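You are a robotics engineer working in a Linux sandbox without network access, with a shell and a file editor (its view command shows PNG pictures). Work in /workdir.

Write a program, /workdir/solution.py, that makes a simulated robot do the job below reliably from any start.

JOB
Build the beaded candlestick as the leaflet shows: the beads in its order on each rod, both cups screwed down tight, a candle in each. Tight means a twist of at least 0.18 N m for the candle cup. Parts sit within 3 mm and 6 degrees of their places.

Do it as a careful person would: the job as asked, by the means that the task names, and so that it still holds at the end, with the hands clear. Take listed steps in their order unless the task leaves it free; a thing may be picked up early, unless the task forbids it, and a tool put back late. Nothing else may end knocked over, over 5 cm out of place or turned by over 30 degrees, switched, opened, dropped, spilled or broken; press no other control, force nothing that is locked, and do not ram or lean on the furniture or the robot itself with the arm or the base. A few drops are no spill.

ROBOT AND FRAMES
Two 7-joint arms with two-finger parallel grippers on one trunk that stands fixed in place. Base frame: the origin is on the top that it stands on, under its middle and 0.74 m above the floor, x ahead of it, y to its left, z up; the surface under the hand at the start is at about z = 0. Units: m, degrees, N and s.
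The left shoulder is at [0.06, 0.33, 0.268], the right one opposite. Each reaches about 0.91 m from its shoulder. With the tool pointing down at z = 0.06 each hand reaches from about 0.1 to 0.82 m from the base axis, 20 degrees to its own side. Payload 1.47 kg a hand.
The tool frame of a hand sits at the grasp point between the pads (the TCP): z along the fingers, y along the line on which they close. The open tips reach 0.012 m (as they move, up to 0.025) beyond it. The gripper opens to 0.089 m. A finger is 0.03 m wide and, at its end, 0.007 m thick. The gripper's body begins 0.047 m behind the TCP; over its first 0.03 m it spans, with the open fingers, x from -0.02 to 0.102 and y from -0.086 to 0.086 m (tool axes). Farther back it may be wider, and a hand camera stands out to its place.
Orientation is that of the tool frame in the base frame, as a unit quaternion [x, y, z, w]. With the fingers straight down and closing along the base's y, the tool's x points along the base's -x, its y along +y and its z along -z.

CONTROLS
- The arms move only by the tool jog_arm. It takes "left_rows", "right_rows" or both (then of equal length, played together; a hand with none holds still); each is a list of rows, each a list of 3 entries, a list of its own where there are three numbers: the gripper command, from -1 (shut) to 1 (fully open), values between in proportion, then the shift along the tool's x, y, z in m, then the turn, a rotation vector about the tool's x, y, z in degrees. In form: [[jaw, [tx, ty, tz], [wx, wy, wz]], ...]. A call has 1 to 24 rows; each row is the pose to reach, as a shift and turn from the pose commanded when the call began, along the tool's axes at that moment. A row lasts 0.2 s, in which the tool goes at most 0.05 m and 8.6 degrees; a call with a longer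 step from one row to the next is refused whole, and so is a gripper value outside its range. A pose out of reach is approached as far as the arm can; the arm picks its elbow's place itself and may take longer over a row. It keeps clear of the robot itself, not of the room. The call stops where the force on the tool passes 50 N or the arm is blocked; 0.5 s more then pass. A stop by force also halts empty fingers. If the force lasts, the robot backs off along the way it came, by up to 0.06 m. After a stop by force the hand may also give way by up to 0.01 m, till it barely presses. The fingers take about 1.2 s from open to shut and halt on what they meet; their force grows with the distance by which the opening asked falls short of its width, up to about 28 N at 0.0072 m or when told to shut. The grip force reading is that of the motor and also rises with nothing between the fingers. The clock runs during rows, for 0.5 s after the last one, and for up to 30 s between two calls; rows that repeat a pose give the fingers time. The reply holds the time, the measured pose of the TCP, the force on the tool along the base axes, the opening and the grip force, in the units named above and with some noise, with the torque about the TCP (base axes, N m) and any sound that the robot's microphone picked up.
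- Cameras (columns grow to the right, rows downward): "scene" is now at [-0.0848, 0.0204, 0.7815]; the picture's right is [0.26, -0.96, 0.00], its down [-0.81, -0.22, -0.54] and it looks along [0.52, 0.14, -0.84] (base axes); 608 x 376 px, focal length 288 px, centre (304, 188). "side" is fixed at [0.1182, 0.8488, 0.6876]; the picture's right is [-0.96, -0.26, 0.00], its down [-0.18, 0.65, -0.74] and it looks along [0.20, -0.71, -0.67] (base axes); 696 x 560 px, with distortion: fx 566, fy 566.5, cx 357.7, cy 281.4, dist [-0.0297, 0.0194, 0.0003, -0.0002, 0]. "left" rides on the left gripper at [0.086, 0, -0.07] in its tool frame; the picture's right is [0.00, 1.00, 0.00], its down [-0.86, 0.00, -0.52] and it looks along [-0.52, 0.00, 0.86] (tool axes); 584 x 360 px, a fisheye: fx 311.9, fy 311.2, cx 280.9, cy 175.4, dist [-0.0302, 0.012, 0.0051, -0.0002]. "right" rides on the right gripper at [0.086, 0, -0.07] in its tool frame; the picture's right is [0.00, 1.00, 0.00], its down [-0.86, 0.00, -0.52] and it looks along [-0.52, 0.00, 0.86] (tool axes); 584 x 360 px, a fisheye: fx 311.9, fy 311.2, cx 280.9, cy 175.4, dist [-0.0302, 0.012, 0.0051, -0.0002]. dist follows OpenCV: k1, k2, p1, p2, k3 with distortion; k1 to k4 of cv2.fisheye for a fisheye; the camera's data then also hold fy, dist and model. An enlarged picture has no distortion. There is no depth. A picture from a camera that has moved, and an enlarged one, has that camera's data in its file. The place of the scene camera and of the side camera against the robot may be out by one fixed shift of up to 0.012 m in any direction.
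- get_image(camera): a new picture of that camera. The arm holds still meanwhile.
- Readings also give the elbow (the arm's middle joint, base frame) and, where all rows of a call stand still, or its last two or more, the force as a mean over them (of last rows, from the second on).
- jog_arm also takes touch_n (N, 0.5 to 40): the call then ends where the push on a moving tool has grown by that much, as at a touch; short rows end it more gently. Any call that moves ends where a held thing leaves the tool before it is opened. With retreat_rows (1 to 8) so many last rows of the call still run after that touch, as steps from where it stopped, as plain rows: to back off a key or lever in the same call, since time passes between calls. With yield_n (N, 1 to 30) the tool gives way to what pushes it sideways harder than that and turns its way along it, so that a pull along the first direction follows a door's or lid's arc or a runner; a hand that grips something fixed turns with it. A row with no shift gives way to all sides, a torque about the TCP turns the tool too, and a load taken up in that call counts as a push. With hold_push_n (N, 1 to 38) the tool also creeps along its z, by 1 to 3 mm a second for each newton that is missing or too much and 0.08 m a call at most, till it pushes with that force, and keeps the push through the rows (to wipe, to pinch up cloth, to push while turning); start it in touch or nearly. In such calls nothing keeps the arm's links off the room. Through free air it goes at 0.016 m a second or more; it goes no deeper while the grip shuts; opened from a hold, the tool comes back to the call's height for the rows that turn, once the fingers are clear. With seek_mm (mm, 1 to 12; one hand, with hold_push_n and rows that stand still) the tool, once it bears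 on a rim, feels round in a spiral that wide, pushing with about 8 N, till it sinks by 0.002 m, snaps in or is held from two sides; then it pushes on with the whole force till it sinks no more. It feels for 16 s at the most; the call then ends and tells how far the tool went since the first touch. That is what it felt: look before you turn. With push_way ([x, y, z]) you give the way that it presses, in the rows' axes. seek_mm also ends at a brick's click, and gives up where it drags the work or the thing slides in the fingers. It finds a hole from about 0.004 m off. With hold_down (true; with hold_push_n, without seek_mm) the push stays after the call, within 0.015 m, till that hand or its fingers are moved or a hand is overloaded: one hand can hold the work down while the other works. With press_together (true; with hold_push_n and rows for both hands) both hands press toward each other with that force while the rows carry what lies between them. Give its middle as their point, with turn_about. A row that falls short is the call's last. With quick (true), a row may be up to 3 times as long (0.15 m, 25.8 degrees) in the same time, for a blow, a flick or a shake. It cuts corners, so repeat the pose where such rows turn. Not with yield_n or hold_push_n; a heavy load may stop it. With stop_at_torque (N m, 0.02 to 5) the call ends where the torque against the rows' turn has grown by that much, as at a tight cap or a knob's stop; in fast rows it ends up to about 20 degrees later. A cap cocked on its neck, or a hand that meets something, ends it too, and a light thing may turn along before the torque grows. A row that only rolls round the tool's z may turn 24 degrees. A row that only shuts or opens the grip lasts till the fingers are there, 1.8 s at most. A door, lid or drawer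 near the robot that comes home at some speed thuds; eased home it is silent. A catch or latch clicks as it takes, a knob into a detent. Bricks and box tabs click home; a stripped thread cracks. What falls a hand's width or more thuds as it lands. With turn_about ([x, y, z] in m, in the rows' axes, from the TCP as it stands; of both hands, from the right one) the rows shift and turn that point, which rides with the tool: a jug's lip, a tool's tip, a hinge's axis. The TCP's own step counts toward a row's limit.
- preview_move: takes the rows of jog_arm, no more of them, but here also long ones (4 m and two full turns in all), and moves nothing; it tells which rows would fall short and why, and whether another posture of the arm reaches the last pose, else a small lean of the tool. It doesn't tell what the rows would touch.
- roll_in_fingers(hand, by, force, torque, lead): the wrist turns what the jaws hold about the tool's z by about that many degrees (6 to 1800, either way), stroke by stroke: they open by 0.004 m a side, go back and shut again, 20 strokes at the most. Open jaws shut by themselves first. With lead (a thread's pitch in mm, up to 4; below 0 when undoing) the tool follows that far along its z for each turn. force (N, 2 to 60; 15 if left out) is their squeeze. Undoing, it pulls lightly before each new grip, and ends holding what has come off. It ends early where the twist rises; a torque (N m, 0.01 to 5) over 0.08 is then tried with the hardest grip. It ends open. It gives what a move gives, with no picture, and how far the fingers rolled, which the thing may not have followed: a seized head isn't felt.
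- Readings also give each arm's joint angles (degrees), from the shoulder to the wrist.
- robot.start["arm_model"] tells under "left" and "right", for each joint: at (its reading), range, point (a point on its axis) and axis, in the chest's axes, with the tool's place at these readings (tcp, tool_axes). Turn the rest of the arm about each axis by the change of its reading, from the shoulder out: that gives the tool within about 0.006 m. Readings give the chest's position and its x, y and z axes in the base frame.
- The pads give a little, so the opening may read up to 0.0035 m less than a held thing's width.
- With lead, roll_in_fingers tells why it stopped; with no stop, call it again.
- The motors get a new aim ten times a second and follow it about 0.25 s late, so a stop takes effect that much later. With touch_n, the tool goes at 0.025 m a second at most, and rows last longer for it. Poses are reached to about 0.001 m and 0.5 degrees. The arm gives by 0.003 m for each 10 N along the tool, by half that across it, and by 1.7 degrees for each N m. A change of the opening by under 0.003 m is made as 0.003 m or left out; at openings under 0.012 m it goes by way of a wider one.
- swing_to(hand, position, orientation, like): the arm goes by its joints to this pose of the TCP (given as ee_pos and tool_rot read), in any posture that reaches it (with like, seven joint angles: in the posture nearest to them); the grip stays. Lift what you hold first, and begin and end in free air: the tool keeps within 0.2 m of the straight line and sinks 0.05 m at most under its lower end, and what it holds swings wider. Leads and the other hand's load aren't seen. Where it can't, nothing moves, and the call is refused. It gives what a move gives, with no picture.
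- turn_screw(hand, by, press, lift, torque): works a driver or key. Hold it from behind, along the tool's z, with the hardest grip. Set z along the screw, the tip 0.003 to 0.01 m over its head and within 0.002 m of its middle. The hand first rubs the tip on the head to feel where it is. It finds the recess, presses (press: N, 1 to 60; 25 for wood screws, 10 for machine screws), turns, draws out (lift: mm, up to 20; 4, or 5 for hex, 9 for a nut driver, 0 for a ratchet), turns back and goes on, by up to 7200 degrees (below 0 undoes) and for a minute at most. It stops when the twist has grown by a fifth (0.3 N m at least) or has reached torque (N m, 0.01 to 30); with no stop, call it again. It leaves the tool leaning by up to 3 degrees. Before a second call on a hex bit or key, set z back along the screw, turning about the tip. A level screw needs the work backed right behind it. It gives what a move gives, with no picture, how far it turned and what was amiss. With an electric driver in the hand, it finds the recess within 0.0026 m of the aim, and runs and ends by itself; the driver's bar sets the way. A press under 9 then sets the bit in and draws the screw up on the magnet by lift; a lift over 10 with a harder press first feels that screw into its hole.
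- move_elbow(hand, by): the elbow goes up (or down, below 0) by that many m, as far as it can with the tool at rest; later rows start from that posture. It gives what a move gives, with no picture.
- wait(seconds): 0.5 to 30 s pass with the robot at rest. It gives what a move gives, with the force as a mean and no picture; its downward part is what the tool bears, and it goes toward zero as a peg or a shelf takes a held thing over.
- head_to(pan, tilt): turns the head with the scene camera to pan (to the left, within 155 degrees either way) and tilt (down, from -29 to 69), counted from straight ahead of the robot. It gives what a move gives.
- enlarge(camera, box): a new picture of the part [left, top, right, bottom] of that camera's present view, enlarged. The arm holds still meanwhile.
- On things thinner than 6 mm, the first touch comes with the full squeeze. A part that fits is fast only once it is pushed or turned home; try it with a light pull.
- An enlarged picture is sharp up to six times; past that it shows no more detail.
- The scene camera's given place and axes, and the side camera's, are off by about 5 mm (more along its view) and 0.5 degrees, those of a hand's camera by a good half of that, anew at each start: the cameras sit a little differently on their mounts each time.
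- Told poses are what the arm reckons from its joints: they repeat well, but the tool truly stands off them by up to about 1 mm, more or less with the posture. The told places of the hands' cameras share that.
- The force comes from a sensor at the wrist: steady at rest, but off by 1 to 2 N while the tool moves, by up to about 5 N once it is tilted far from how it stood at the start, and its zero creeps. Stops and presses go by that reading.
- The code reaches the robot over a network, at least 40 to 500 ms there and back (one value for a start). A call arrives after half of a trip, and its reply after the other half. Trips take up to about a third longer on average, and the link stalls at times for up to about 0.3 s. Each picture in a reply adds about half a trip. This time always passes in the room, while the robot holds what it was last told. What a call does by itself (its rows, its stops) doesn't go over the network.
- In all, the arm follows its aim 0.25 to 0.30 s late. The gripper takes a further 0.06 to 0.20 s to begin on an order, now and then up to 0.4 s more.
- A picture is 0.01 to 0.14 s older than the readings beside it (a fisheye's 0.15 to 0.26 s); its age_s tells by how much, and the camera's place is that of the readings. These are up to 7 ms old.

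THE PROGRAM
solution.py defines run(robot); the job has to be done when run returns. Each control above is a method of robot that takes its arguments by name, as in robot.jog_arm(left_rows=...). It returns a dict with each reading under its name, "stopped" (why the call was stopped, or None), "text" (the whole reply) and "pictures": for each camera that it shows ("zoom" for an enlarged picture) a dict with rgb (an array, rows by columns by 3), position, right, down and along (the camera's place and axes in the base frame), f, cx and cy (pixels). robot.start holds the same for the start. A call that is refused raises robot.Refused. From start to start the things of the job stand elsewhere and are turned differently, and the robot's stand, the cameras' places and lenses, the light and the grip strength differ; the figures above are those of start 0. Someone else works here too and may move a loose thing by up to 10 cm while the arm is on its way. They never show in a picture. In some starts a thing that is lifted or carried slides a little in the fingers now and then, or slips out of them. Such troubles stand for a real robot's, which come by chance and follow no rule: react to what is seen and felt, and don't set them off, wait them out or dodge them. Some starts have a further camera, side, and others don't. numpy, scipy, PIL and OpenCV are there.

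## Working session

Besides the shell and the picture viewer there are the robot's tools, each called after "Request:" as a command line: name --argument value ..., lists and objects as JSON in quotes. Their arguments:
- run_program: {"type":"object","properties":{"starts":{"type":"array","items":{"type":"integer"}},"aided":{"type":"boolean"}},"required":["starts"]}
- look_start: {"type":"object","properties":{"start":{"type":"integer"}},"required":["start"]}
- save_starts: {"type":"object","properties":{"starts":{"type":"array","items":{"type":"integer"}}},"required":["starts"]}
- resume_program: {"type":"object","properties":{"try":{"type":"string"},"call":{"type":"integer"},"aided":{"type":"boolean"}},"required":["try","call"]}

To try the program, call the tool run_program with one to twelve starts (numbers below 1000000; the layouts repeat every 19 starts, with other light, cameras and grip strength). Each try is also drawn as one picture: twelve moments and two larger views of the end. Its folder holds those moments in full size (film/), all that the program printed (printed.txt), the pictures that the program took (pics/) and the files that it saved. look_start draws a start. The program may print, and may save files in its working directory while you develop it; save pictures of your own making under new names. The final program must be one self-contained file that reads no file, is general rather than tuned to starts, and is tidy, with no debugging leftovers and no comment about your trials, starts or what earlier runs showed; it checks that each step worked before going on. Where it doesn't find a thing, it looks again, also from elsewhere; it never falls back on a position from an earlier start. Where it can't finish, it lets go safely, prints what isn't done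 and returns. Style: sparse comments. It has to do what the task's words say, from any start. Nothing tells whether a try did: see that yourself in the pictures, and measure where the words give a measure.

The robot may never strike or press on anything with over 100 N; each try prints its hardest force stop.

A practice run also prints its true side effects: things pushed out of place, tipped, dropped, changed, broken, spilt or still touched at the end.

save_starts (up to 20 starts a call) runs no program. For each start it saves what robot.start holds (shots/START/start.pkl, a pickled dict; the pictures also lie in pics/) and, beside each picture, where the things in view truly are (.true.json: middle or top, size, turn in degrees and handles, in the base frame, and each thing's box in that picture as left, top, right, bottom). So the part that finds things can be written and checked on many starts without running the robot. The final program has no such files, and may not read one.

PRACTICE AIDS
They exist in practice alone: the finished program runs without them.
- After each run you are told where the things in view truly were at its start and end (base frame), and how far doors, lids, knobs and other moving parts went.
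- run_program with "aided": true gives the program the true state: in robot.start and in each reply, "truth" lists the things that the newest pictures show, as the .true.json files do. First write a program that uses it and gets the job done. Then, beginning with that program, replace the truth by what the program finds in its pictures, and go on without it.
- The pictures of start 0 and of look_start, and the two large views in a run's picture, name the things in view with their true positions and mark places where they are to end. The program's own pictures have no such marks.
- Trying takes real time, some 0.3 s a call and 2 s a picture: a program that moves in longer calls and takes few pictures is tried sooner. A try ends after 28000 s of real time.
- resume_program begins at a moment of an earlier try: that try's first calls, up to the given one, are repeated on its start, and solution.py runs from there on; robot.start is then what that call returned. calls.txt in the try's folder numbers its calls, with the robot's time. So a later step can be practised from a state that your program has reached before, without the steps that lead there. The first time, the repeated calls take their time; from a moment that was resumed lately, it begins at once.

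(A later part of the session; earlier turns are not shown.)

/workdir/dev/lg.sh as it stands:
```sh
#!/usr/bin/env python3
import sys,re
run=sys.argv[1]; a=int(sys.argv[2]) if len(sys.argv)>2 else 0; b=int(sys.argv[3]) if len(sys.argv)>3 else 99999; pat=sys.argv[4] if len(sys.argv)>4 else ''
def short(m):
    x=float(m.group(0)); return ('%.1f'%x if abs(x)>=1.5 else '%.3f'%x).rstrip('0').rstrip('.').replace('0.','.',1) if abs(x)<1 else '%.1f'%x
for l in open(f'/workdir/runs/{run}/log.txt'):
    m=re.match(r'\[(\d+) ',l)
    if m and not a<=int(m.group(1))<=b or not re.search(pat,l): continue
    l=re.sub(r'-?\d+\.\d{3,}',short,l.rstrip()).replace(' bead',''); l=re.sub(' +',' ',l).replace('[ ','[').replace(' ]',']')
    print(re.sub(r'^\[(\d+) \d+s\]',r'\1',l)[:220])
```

```bash
cd /workdir; for s in 49 50 52 62 55 59 70 67 73; do echo "== $s"; dev/lg.sh 036_start$s 0 9999 "TROUBLE|TEXT|REFUSED|twist |rolled|Trace" | grep -v "stopped roll" | cut -c1-170; done
```

```text
== 49
95 TROUBLE the fingers didn't get round the spacer
282 TROUBLE the disc isn't where it was
327 TROUBLE the disc isn't where it was
597 rolled 900 900.0 900.0 None [.381 .178 .174] [-1.5 -1.2 15.6]
598 rolled 800.0 800.0 1700.0 None [.382 .179 .172] [-1.1 -0.1 14.8]
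599 rolled 700.0 453.0 2153.0 the twist at the wrist rose to the torque asked for [.381 .179 .171] [-0.8 0.3 14.6]
609 twist [0. 0.17 0.14 0.18 0.17 0.23 0.22 0.21 0.25 0.25]
695 rolled 900 900.0 900.0 None [.301 .121 .21] [-1.2 -2.6 15.9]
696 rolled 800.0 800.0 1700.0 None [.301 .122 .209] [-1.6 -0.3 15.1]
697 rolled 700.0 459.0 2159.0 the twist at the wrist rose to the torque asked for [.301 .123 .209] [-1.5 0.5 14.8]
704 twist [0. 0.14 0.18 0.21 0.23 0.25 0.3]
== 50
66 TROUBLE the fingers missed the spacer
542 rolled 900 900.0 900.0 None [.366 .177 .175] [-1.1 0.4 13.5]
543 rolled 800.0 800.0 1700.0 None [.366 .177 .174] [0. 0.4 15.5]
544 rolled 700.0 491.0 2191.0 the twist at the wrist rose to the torque asked for [.366 .176 .174] [-0.2 0.2 15.5]
554 twist [0. 0.16 0.19 0.19 0.22 0.2 0.23 0.26 0.27 0.25]
573 TEXT stopped in row 3 (right hand): the held thing left the tool; the commanded pose is now the measured one
574 TROUBLE the dish slipped out of the fingers
685 rolled 900 900.0 900.0 None [.293 0.11 .21] [-1.5 -3.7 14.5]
686 rolled 800.0 800.0 1700.0 None [.293 .111 .208] [-1.8 -2.6 16.1]
687 rolled 700.0 483.0 2183.0 the twist at the wrist rose to the torque asked for [.293 .111 .207] [-1.4 -0.1 15.1]
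697 twist [0. 0.22 0.19 0.2 0.21 0.19 0.16 0.21 0.22 0.23]
== 52
284 TROUBLE the round lies otherwise than it seemed
291 TROUBLE the round lies otherwise than it seemed
324 TROUBLE the round lies otherwise than it seemed
331 TROUBLE the round lies otherwise than it seemed
339 TROUBLE a board was moved to get at a part
458 TROUBLE a small was moved to get at it
506 TROUBLE the small lies otherwise than it seemed
623 rolled 900 900.0 900.0 None [.19 .2 .172] [-1.1 -3.3 14.5]
624 rolled 800.0 800.0 1700.0 None [.192 .201 .17] [-1.1 -2.3 14.1]
625 rolled 700.0 462.0 2162.0 the twist at the wrist rose to the torque asked for [.193 .202 .169] [-1.2 -2. 14.2]
632 twist [0. 0.22 0.26 0.21 0.24 0.25 0.31]
714 rolled 900 900.0 900.0 None [.241 .117 .209] [-0.2 -2.3 16.2]
715 rolled 800.0 800.0 1700.0 None [.242 .117 .208] [0. 0.3 15.4]
716 rolled 700.0 439.0 2139.0 the twist at the wrist rose to the torque asked for [.242 .117 .207] [0. -0.3 15.5]
722 twist [0. 0.14 0.22 0.23 0.28 0.34]
== 62
65 TROUBLE the spacer lies otherwise than it seemed
130 TROUBLE the fingers missed the round
497 TROUBLE a candle was moved to get at it
547 TROUBLE the fingers didn't get round the spacer
564 TROUBLE a board was moved to get at a part
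678 rolled 900 900.0 900.0 None [.199 .1 .172] [1. 0.7 14.]
679 rolled 800.0 800.0 1700.0 None [.199 .1 .17] [1.1 0.4 13.6]
680 rolled 700.0 450.0 2150.0 the twist at the wrist rose to the torque asked for [.201 .1 .169] [1. 0.5 13.9]
690 twist [0. 0.18 0.2 0.2 0.19 0.23 0.25 0.29 0.28 0.27]
738 TROUBLE a cup was moved to get at it
831 rolled 900 900.0 900.0 None [.294 .066 .208] [1. 0.5 13.6]
832 rolled 800.0 800.0 1700.0 None [.294 .068 .206] [0.8 1.1 13.5]
833 rolled 700.0 507.0 2207.0 the twist at the wrist rose to the torque asked for [.294 .069 .204] [1.7 0.3 16.]
842 twist [0. 0.18 0.22 0.21 0.24 0.24 0.29 0.27 0.31]
== 55
65 TROUBLE the fingers didn't get round the spacer
323 TROUBLE the round lies otherwise than it seemed
424 TROUBLE no spacer can be gripped
537 rolled 900 900.0 900.0 None [.324 .198 .171] [-1.8 0.9 14.2]
538 rolled 800.0 800.0 1700.0 None [.324 .197 .169] [-1.4 0.5 17.1]
539 rolled 700.0 482.0 2182.0 the twist at the wrist rose to the torque asked for [.324 .198 .169] [-0.2 0.3 12.7]
547 twist [0. 0.19 0.18 0.22 0.23 0.24 0.29 0.3]
587 TROUBLE the fingers didn't get round the cup
604 TROUBLE a cup was moved to get at it
685 TROUBLE no clear way for the arm
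742 rolled 900 900.0 900.0 None [.383 .116 .208] [-2.2 0.7 14.]
743 rolled 800.0 800.0 1700.0 None [.383 .116 .206] [-1.4 2. 13.6]
744 rolled 700.0 449.0 2149.0 the twist at the wrist rose to the torque asked for [.382 .116 .204] [-1.9 1.4 17.3]
754 twist [0. 0.22 0.19 0.2 0.2 0.2 0.21 0.24 0.26 0.19]
== 59
491 TROUBLE no clear way for the arm
507 rolled 900 900.0 900.0 None [.17 .177 .173] [-3.8 0.6 15.8]
508 rolled 800.0 800.0 1700.0 None [.17 .176 .172] [-3.4 0.5 15.3]
509 rolled 700.0 484.0 2184.0 the twist at the wrist rose to the torque asked for [.17 .176 .171] [-3.1 0.2 15.5]
513 twist [0. 0.14 0.17 0.31]
593 rolled 900 900.0 900.0 None [.269 .166 .209] [-1.6 -1.9 15.2]
594 rolled 800.0 800.0 1700.0 None [.269 .166 .208] [-1.6 -2.3 15.]
595 rolled 700.0 512.0 2212.0 the twist at the wrist rose to the torque asked for [.268 .166 .207] [-1.9 -1.9 14.8]
603 twist [0. 0.15 0.17 0.16 0.26 0.25 0.23 0.31]
== 70
318 TROUBLE the round lies otherwise than it seemed
343 TROUBLE the round can't be lowered as it is held
366 TROUBLE the round lies otherwise than it seemed
373 TROUBLE the round lies otherwise than it seemed
423 TROUBLE the fingers didn't get round the spacer
491 TEXT stopped in row 2 (left hand): the held thing left the tool; the commanded pose is now the measured one
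492 TROUBLE the dish slipped out of the fingers
638 rolled 900 900.0 900.0 None [.243 .119 .172] [-0.2 -1.8 14.3]
639 rolled 800.0 800.0 1700.0 None [.243 .121 .171] [0.1 1.5 15.4]
640 rolled 700.0 430.0 2130.0 the twist at the wrist rose to the torque asked for [.243 .121 .171] [-0.2 1.6 15.1]
647 twist [0. 0.17 0.17 0.2 0.22 0.19 0.33]
705 TROUBLE a cup was moved to get at it
797 rolled 900 900.0 900.0 None [.187 .204 .209] [-1.1 1.9 15.7]
798 rolled 800.0 800.0 1700.0 None [.187 .204 .207] [-0.9 1.8 15.8]
799 rolled 700.0 489.0 2189.0 the twist at the wrist rose to the torque asked for [.187 .204 .206] [-0.9 1.4 15.8]
803 twist [0. 0.2 0.27 0.33]
== 67
78 TEXT heard: thud
257 TROUBLE a board was moved to get at a part
528 rolled 900 900.0 900.0 None [.185 .066 .174] [-3.7 1.3 15.8]
529 rolled 800.0 800.0 1700.0 None [.186 .066 .171] [-3.8 1.6 16.]
530 rolled 700.0 463.0 2163.0 the twist at the wrist rose to the torque asked for [.187 .066 .17] [-3.7 1.4 16.]
534 twist [0. 0.29 0.25 0.32]
612 rolled 900 900.0 900.0 None [.276 .112 .209] [-2. -3.1 13.7]
613 rolled 800.0 800.0 1700.0 None [.277 .113 .208] [-2.4 -1. 14.8]
614 rolled 700.0 463.0 2163.0 the twist at the wrist rose to the torque asked for [.277 .114 .207] [-1.3 -1.6 14.3]
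624 twist [0. 0.2 0.12 0.2 0.21 0.21 0.18 0.21 0.2 0.21]
== 73
486 rolled 900 900.0 900.0 None [.23 .146 .174] [-0.7 -1.8 14.6]
487 rolled 800.0 800.0 1700.0 None [.23 .145 .173] [-0.3 -1.7 14.4]
488 rolled 700.0 498.0 2198.0 the twist at the wrist rose to the torque asked for [.23 .145 .172] [-0.1 -1.9 14.5]
495 twist [0. 0.21 0.28 0.28 0.27 0.29 0.31]
548 TROUBLE the cup can't be lowered as it is held
594 rolled 900 900.0 900.0 None [.129 .142 .209] [-1.6 -0.8 14.9]
595 rolled 800.0 800.0 1700.0 None [.129 .141 .208] [-1.6 -1.4 14.5]
596 rolled 700.0 469.0 2169.0 the twist at the wrist rose to the torque asked for [.129 .141 .208] [-1.4 -1.4 14.9]
606 twist [0. 0.25 0.23 0.21 0.22 0.24 0.2 0.22 0.22 0.23]
```

```bash
cd /workdir; cat src/30_view.py src/40_shapes.py
```

```text
# ---------------------------------------------------------------- pictures

MOUNT_AT = np.array([0.0864, 0.0, -0.0703])
MOUNT_AXES = unit([[0, 1, 0], [-0.856, 0, -0.517], [-0.517, 0, 0.856]])
FISHEYE_SIZE = (584, 360)


def sample(image, uv, nearest=False):
    flat = np.clip(uv, -9, 9999).astype(np.float32).reshape(-1, 2)
    count = len(flat)
    grid = np.concatenate([flat, np.zeros((-count % 512 or 512, 2), np.float32)]).reshape(-1, 512, 2)
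    values = cv2.remap(image, grid, None, cv2.INTER_NEAREST if nearest else cv2.INTER_LINEAR)
    return values.reshape(grid.shape[0] * 512, -1)[:count].reshape(uv.shape[:-1] + image.shape[2:])


def tones(rgb):
    """Log brightness, redness and yellowness."""
    r, g, b = np.moveaxis(np.log(np.asarray(rgb, np.float32) + 10), -1, 0)
    return np.stack([(r + g + b) / 3, r - g, g - b], -1)


def contrast(image, blur):
    """The colour gradient's structure tensor, scaled to the height of a step."""
    image = image * np.float32([1, 1.3, 1]) * 2.5 * math.hypot(blur, 1)
    gx, gy = (cv2.Sobel(image, -1, *order, scale=1 / 8) for order in ((1, 0), (0, 1)))
    return np.dstack([(gx * gx).sum(2), (gx * gy).sum(2), (gy * gy).sum(2)])


class View:
    """An enlarged picture with its camera; offset is the camera's true shift and turn in its own axes."""

    def __init__(self, picture, offset=np.zeros(6)):
        self.picture = picture
        self.rgb = np.ascontiguousarray(picture["rgb"])
        self.f, self.middle = picture["f"], np.array([picture["cx"], picture["cy"]])
        self.told_at = np.array(picture["position"], float)
        self.told_axes = Rotation.from_matrix([picture["right"], picture["down"], picture["along"]]).as_matrix()
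        self.tool_axes = Rotation.from_matrix(self.told_axes.T @ MOUNT_AXES).as_matrix()
        self.tool_at = self.told_at - self.tool_axes @ MOUNT_AT
        self.open = np.ones(self.rgb.shape[:2], np.uint8)
        self.grey = np.array([np.median(tones(self.rgb[::8, ::8])[..., 0]), 0.03, 0.04])
        self.cache = {}
        self.correct(offset)

    def correct(self, offset):
        self.at = self.told_at + offset[:3] @ self.told_axes
        self.axes = Rotation.from_rotvec(offset[3:]).as_matrix().T @ self.told_axes

    def in_hand(self, hide=True):
        """The same picture with its camera placed in the tool's frame."""
        view = copy.copy(self)
        view.at, view.axes = (self.at - self.tool_at) @ self.tool_axes, self.axes @ self.tool_axes
        view.open = self.open if hide else np.ones_like(self.open)
        return view

    def without(self, local):
        """The same picture with the hull of some points of the tool's frame hidden."""
        view = copy.copy(self)
        view.open = self.open.copy()
        view.hide(self.tool_at + local @ self.tool_axes.T)
        return view

    def project(self, points):
        c = (points - self.at) @ self.axes.T
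        return self.middle + self.f * c[..., :2] / np.maximum(c[..., 2:], 1e-4)

    def ray(self, uv):
        xy = (np.asarray(uv, float) - self.middle) / self.f
        return unit(np.concatenate([xy, np.ones(xy.shape[:-1] + (1,))], -1) @ self.axes)

    def on_level(self, uv, z):
        ray = self.ray(uv)
        return self.at + ray * (z - self.at[2]) / ray[..., 2:]

    def scale(self, point):
        """Pixels for each metre at a point."""
        return self.f / max((point - self.at) @ self.axes[2], 0.02)

    def shows(self, points):
        return sample(self.open, self.project(points), True) > 0

    def hide(self, points):
        ahead = (points - self.at) @ self.axes[2] > 0.015
        if ahead.sum() > 2:
            hull = cv2.convexHull(np.clip(self.project(points[ahead]), -2e4, 2e4).astype(np.int32))
            cv2.fillConvexPoly(self.open, hull, 0)

    def hide_balls(self, balls):
        shell = unit(np.array([(x, y, z) for x in (-1, 0, 1) for y in (-1, 0, 1) for z in (-1, 0, 1) if x or y or z]))
        for ball in balls:
            if np.linalg.norm(ball[:3] - self.at) > ball[3] + 0.03:
                self.hide(ball[:3] + 1.05 * ball[3] * shell)

    def hide_room(self, room):
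        side, rise = (0, room.LEAFLET_HALF + 0.004, 0), room.LEAFLET_RISE
        corners = np.array([np.multiply(s, side) + c for s in (1, -1) for c in ((-0.004, 0, 0), rise, rise * (1.1, 0, 0))])
        solids = [room.leaflet + corners @ about(2, room.leaflet_yaw).T,
                  np.array([(x, room.side_wall + 0.01, z) for x in (-0.1, 0.8) for z in (0, 0.5)]),
                  np.array([(room.back_wall - 0.01, y, z) for y in (-0.6, 0.9) for z in (0, 0.5)])]
        for solid in solids:
            self.hide(np.linspace(solid[:, None], solid, 24).reshape(-1, 3))

    def hide_hand(self, width, margin=0.0007):
        for middle, half in list(zip(*hand_boxes(width)))[:11]:
            self.hide(self.tool_at + (middle + CORNERS * (half + margin)) @ self.tool_axes.T)

    def filtered(self, effect, blur, uv):
        """The picture's tones or contrast at some pixels. They are kept coarse, to spare memory."""
        step = max(int(blur / 1.1), 1)
        if (effect, blur) not in self.cache:
            values = cv2.GaussianBlur(tones(self.rgb), (0, 0), blur)
            values = (effect(values, blur) if effect else values)[::step, ::step]
            self.cache[effect, blur] = np.int16(np.clip(np.round(5000 * values), -32767, 32767))
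        return sample(self.cache[effect, blur], uv / step) / np.float32(5000)

    def tones(self, points, blur):
        return self.filtered(None, blur, self.project(points))

    def normals(self, points, ways):
        uv = self.project(points)
        along = unit(self.project(points + 1e-4 * ways) - uv)
        return uv, along[..., ::-1] * (-1, 1)

    def edge(self, uv, normal, blur):
        """How strong an edge lies across the normals at these pixels."""
        xx, xy, yy = np.moveaxis(self.filtered(contrast, blur, uv), -1, 0)
        nx, ny = np.float32(normal[..., 0]), np.float32(normal[..., 1])
        across = np.maximum(xx * nx * nx + 2 * xy * nx * ny + yy * ny * ny, 0)
        return np.maximum(np.sqrt(across) - np.sqrt(np.maximum(xx + yy - across, 0)), 0)

    def blur_for(self, point, size):
        return min((1.0, 1.5, 2.2, 3.3, 5.0, 7.5, 11.0), key=lambda b: abs(math.log(b / (size * self.scale(point)))))


def edge_support(views, outline_for, size):
    """For n guesses, the mean edge strength (0 to 1) along their outlines, and how many views' worth of them show."""
    total, seen = 0.0, 0.0
    for view in views:
        points, ways = outline_for(view)
        uv, normal = view.normals(points, ways)
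        strength = view.edge(uv, normal, view.blur_for(points.reshape(-1, 3)[0], size))
        shown = sample(view.open, uv, True)
        total = total + (shown * strength ** 2 / (strength ** 2 + 0.12 ** 2)).mean(-1)
        seen = seen + shown.mean(-1)
    return total / (seen + 0.15), seen


def nearest_edges(view, points, ways, reach):
    """Pixels, normals, signed steps to the best edge within reach (m), and the trust in each."""
    uv, normal = view.normals(points, ways)
    middle = points.mean(0)
    blur = view.blur_for(middle, reach / 4)
    pixels = max(reach * view.scale(middle), 2.0)
    steps = np.linspace(-pixels, pixels, 2 * int(min(1.5 * pixels / blur, 12)) + 5)
    line = uv[:, None] + steps[:, None] * normal[:, None]
    strength = view.edge(line, normal[:, None], blur)
    peak = (strength[:, 1:-1] >= strength[:, :-2]) & (strength[:, 1:-1] >= strength[:, 2:])
    trust = strength[:, 1:-1] ** 2 / (strength[:, 1:-1] ** 2 + 0.1 ** 2) * peak
    best = (trust * strength[:, 1:-1] ** 0.15 * np.exp(-(steps[1:-1] / pixels) ** 2)).argmax(1)
    rows = np.arange(len(uv))
    a, b, c = (strength[rows, best + k] for k in range(3))
    step = steps[best + 1] + np.clip((c - a) / np.maximum(4 * b - 2 * a - 2 * c, 1e-6), -1, 1) * (steps[1] - steps[0])
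    shown = sample(view.open, line, True)[rows, best + 1] * sample(view.open, uv, True)
    return uv, normal, step, trust[rows, best] * shown


class Fit:
    """The pose near at, R in which outline_for(view, at, R) lies on the views' edges.

    spread is the expected error of the shift (m) and turn (radians) along frame's axes, slack how far each view may
    be off across and along its sight, and reaches how far each round looks for edges. The search begins at start.
    share is how much of the outline found an edge.
    """

    def __init__(self, views, outline_for, at, R, spread, reaches, slack=(1e-5, 1e-5), frame=np.eye(3), start=None):
        self.at, self.R = at if start is None else start, R
        views = [view for view in views if view.shows(outline_for(view, self.at, R)[0]).any()] or views[:1]
        spread = np.r_[spread, np.tile((slack[0], slack[0], slack[1]), len(views))]
        sights = [frame_on(unit(at - view.at)) for view in views]
        x = np.r_[(self.at - at) @ frame, np.zeros(len(spread) - 3)]
        for reach in reaches:
            rows, misses, trusts, seen = [], [], [], 0
            for k, view in enumerate(views):
                points, ways = outline_for(view, self.at, self.R)
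                lever, own = points - self.at, slice(6 + 3 * k, 9 + 3 * k)
                points = points + sights[k] @ x[own]
                uv, normal, step, trust = nearest_edges(view, points, ways, reach)
                depth = np.maximum((points - view.at) @ view.axes[2], 0.02)[:, None]
                across = normal @ view.axes[:2]
                across = across - view.axes[2] * (across * (points - view.at)).sum(1)[:, None] / depth
                row = np.zeros((len(uv), len(x)))
                row[:, :6], row[:, own] = np.hstack([across @ frame, np.cross(lever, across) @ frame]), across @ sights[k]
                noise = np.maximum(reach / 2.5, 0.7 * depth / view.f)
                rows.append(row / noise)
                misses.append(step * (depth / noise)[:, 0] / view.f)
                trusts.append(trust)
                seen += sample(view.open, uv, True).sum()
            A, miss, trust = np.vstack(rows), np.concatenate(misses), np.concatenate(trusts)
            weight = trust / (1 + miss ** 2)
            for _ in range(4):
                H = A.T @ (A * weight[:, None]) + np.diag(spread ** -2.0)
                change = np.linalg.solve(H, A.T @ (weight * miss) - x / spread ** 2)
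                weight = trust / (1 + (miss - A @ change) ** 2) ** 2
            x = x + change
            self.at, self.R = at + frame @ x[:3], Rotation.from_rotvec(frame @ x[3:6]).as_matrix() @ R
        self.share = (trust * (np.abs(miss - A @ change) < 1.3)).sum() / (seen + 10)
        self.error = np.sqrt(np.diag(np.linalg.inv(H))[:6])
        self.shifts = [(view, sight @ x[6 + 3 * k:9 + 3 * k]) for k, (view, sight) in enumerate(zip(views, sights))]


def segments(ends, spacing):
    """Points along line segments, and the segments' directions."""
    counts = [int(np.linalg.norm(b - a) / spacing) + 2 for a, b in ends]
    return (np.vstack([np.linspace(a, b, n) for (a, b), n in zip(ends, counts)]),
            np.repeat(unit(ends[:, 1] - ends[:, 0]), counts, 0))


def finger_outline(width):
    """Edges of both fingers that stand out against the table, in the tool's frame."""
    edges = 0.001 * np.array([
        [(-11, 0, -1.05), (10, 0, -1.05)], [(-14.7, 0, -5), (-14.7, 0, -34)], [(13.8, 3, 0.15), (13.8, 6, 0.15)],
        [(15.77, 6.92, -3), (15.77, 6.92, -9)], [(7.8, 13.86, -13), (7.8, 13.86, -26)],
    ]) + (0, width / 2, tip_reach(width))
    return segments(np.vstack([edges, edges * (1, -1, 1)]), 0.0012)


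def mount_error(views):
    """How a hand's camera truly sits on its mount, from pictures of the fingers; and the share of edges found."""
    views = [view.in_hand(hide=False) for view in views]
    shifts = np.mgrid[-0.007:0.0071:0.0007, -0.007:0.0071:0.0007, -0.012:0.0121:0.002].reshape(3, -1).T @ MOUNT_AXES

    def placed(view, at, R):
        points, ways = finger_outline(view.width)
        return at + (points - MOUNT_AT) @ R.T, ways @ R.T

    support, _ = edge_support(views, lambda view: placed(view, MOUNT_AT + shifts[:, None], np.eye(3)), 0.0005)
    fit = Fit(views, placed, MOUNT_AT + shifts[support.argmax()], np.eye(3), [0.003] * 3 + [0.004] * 3,
              (0.0015, 0.001, 0.0006, 0.0004, 0.0003))
    turn = Rotation.from_matrix(fit.R.T).as_rotvec()
    return np.r_[MOUNT_AXES @ fit.R.T @ (MOUNT_AT - fit.at), MOUNT_AXES @ turn], fit.share


# ---------------------------------------------------------------- shapes

def circles(rings, count):
    """Points round the z axis for each (radius, height), and their directions."""
    angle = (np.arange(count) + 0.5) * 2 * np.pi / count
    r, z = np.reshape(rings, (-1, 2)).T[:, :, None]
    c, s = np.cos(angle) + 0 * r, np.sin(angle) + 0 * r
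    return np.stack([r * c, r * s, z + 0 * c], -1).reshape(-1, 3), np.stack([-s, c, 0 * c], -1).reshape(-1, 3)


class Shape:
    """A turned thing. Each list holds (radius, height) in mm from its middle: the outer wall as convex pieces
    from the bottom up, the inner wall from the top down, and the edges that show as rings."""

    POINTS = 64

    def __init__(self, pieces, inner, rims, goes_on=False):
        self.goes_on = goes_on
        self.pieces = [0.001 * np.array(piece, float) for piece in pieces]
        self.rims = 0.001 * np.array(rims, float)
        self.outer = np.vstack(self.pieces)
        self.radius, (self.bottom, self.top) = self.outer[:, 0].max(), self.outer[[0, -1], 1]
        self.size = np.linalg.norm(self.outer, axis=1).max()
        self.solid = np.zeros((1200, 300), np.uint8)
        profile = np.vstack([self.outer, 0.001 * np.array(inner, float)])
        cv2.fillPoly(self.solid, [np.round(self.cell(*profile.T)).astype(np.int32)], 1)
        self.solid = cv2.erode(self.solid, np.ones((3, 3), np.uint8))
        self.tables, self.hull = {}, circles(self.outer, 16)[0]
        wall = np.vstack([(0, self.bottom), self.outer, (0, self.top)])
        run = np.r_[0, np.cumsum(np.linalg.norm(np.diff(wall, axis=0), axis=1))]
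        rings = np.stack([np.interp(np.arange(0.002, run[-1], 0.004), run, v) for v in wall.T], 1)
        self.skin = np.vstack([circles(ring, int(ring[0] * 2 * np.pi / 0.005) + 1)[0] for ring in rings])

    @staticmethod
    def cell(r, z):
        return np.stack([r * 1e4, z * 1e4 + 600], -1)

    def seen_from(self, eye):
        """Evenly spread points and directions of the edges that show from a place, and their whole length."""
        sight = frame_on(unit(eye))

        def flat(points):
            c = (points - eye) @ sight
            return c[:, :2] * np.linalg.norm(eye) / -c[:, 2:]

        points, ways = [], []
        for piece in self.pieces:
            cloud = circles(piece, 72)[0]
            loop = cloud[cv2.convexHull(np.float32(flat(cloud)), returnPoints=False).ravel()]
            loop = np.vstack([loop, loop[:1]])
            run = np.r_[0, np.cumsum(np.linalg.norm(np.diff(flat(loop), axis=0), axis=1))]
            line = np.stack([np.interp(np.arange(0, run[-1], 0.0007), run, v) for v in loop.T], 1)
            points.append(line)
            ways.append(unit(np.roll(line, -1, 0) - np.roll(line, 1, 0)))
        for rim in self.rims:
            ring, way = circles(rim, int(rim[0] * 2 * np.pi / 0.0007) + 4)
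            apart = np.linalg.norm(flat(ring)[:, None] - flat(np.vstack(points)), axis=2).min(1) > 0.0007
            points.append(ring[apart])
            ways.append(way[apart])
        points, ways = np.vstack(points), np.vstack(ways)
        ray = points[:, None] + unit(eye - points)[:, None] * np.geomspace(0.0006, 2 * self.size, 30)[:, None]
        shown = ~sample(self.solid, self.cell(np.hypot(ray[..., 0], ray[..., 1]), ray[..., 2]), True).any(1)
        shown &= ~(self.goes_on & (points[:, 2] < self.bottom + 1e-5))
        points, ways = points[shown], ways[shown]
        run = np.cumsum(np.linalg.norm(flat(points + 0.0007 * ways) - flat(points), axis=1))
        pick = np.searchsorted(run, (np.arange(self.POINTS) + 0.5) * run[-1] / self.POINTS)
        return points[pick], ways[pick], run[-1]

    def edges(self, view, at, axis):
        """Points, directions and whole length of the edges in a view, for one or many poses."""
        sight = view.at - at
        distance = min((0.12, 0.2, 0.4), key=lambda d: abs(d - np.linalg.norm(sight.reshape(-1, 3)[0])))
        if distance not in self.tables:
            table = [self.seen_from(distance * np.array([math.sin(e), 0, math.cos(e)]))
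                     for e in np.radians(np.arange(1.5, 180, 3))]
            self.tables[distance] = [np.array(column) for column in zip(*table)]
        row = np.degrees(np.arccos(np.clip((unit(sight) * axis).sum(-1), -1, 1))) // 3
        y = unit(np.cross(axis, sight + 1e-7))
        R = np.stack(np.broadcast_arrays(np.cross(y, axis), y, axis), -2)
        points, ways, length = (column[np.minimum(row, 59).astype(int)] for column in self.tables[distance])
        return at[..., None, :] + points @ R, ways @ R, length

    def outline(self, view, at, R):
        return self.edges(view, at, R[:, 2])[:2]

    def depth_below(self, axis):
        """How far the lowest point lies under the middle."""
        up = axis[..., 2:]
        return (self.outer[:, 0] * np.sqrt(np.maximum(1 - up ** 2, 0)) - self.outer[:, 1] * up).max(-1)


class Kind(Shape):
    """A sort of part: how many there are, and the ranges of its brightness, redness, yellowness and goldness."""

    def __init__(self, name, count, colour, *profile):
        super().__init__(*profile)
        self.name, self.count, self.colour = name, count, np.array(colour, np.float32)
        self.height, self.is_bead = -2 * self.bottom, name.endswith("bead")


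def bead(radius, height, bulge, shoulder):
    t, end = np.sin(np.linspace(-np.pi / 2, np.pi / 2, 15)), height / 2
    hole = [(4.55, end), (3.45, end - 1.1), (3.45, 1.1 - end), (4.55, -end)]
    return [np.stack([radius - bulge * t ** 2 - shoulder * t ** 8, t * end], 1)], hole, hole


ANY = (-9, 9)
BRASS = [ANY, (-0.15, 0.6), ANY, (0.45, 9)]
SPACER = Kind("spacer bead", 4, [(-9, -0.5), (-0.25, 0.35), (-9, 0.35), ANY], *bead(9.45, 12, 1.0, 0.3))
ROUND = Kind("round bead", 3, [ANY, (-9, -0.3), ANY, ANY], *bead(13.75, 24, 4.6, 1.0))
DISC = Kind("disc bead", 3, [(-0.4, 9), (-0.2, 0.2), (-9, 0.2), ANY], *bead(12.9, 12, 2.15, 0.65))
BARREL = Kind("barrel bead", 2, [ANY, (0.38, 9), (0.5, 9), ANY], *bead(11.9, 28, 2.5, 0.3))
SMALL = Kind("small bead", 2, [ANY, (0.5, 9), ANY, (-9, -0.4)], *bead(11.35, 19, 3.2, 0.8))
DISH = Kind("dish", 2, BRASS, [[(9, -5), (24, -1), (27.5, 5)]], [(25.9, 5), (23, 0), (3.55, 0), (3.55, -5)],
            [(27.5, 5), (25.9, 5), (23, 0), (3.55, 0), (3.55, -5), (9, -5)])
CUP = Kind("cup", 2, BRASS, [[(9, -17.6), (9, -8.3)], [(9, -8.3), (13.35, -3.6), (13.35, 17.6)]],
           [(12.1, 17.6), (11, 16.2), (11, -2.6), (0, -2.6), (0, -8), (3, -8), (3, -17.6)],
           [(13.35, 17.6), (12.1, 17.6), (11, 16.2), (11, -2.6), (13.35, -3.6), (9, -17.6), (3, -17.6)])
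CANDLE = Kind("candle", 2, [ANY, (-0.15, 0.38), ANY, (0.27, 0.5)],
              [[(10.5, -37.5), (10.5, 30), (2, 37.5)], [(0.6, 37.5), (0.6, 43.5)]], [(0, 43.5), (0, -37.5)],
              [(10.5, -37.5)])
KINDS = (ROUND, SMALL, BARREL, SPACER, DISC, DISH, CUP, CANDLE)
ROD_ENDS = [Shape([[(2.87, -bare), (2.87, -1.4), (1.95, 0)]], [(0, 0), (0, -bare)], [(1.95, 0), (2.87, -1.4)], goes_on=True)
            for bare in (22, 11, 6)]
```

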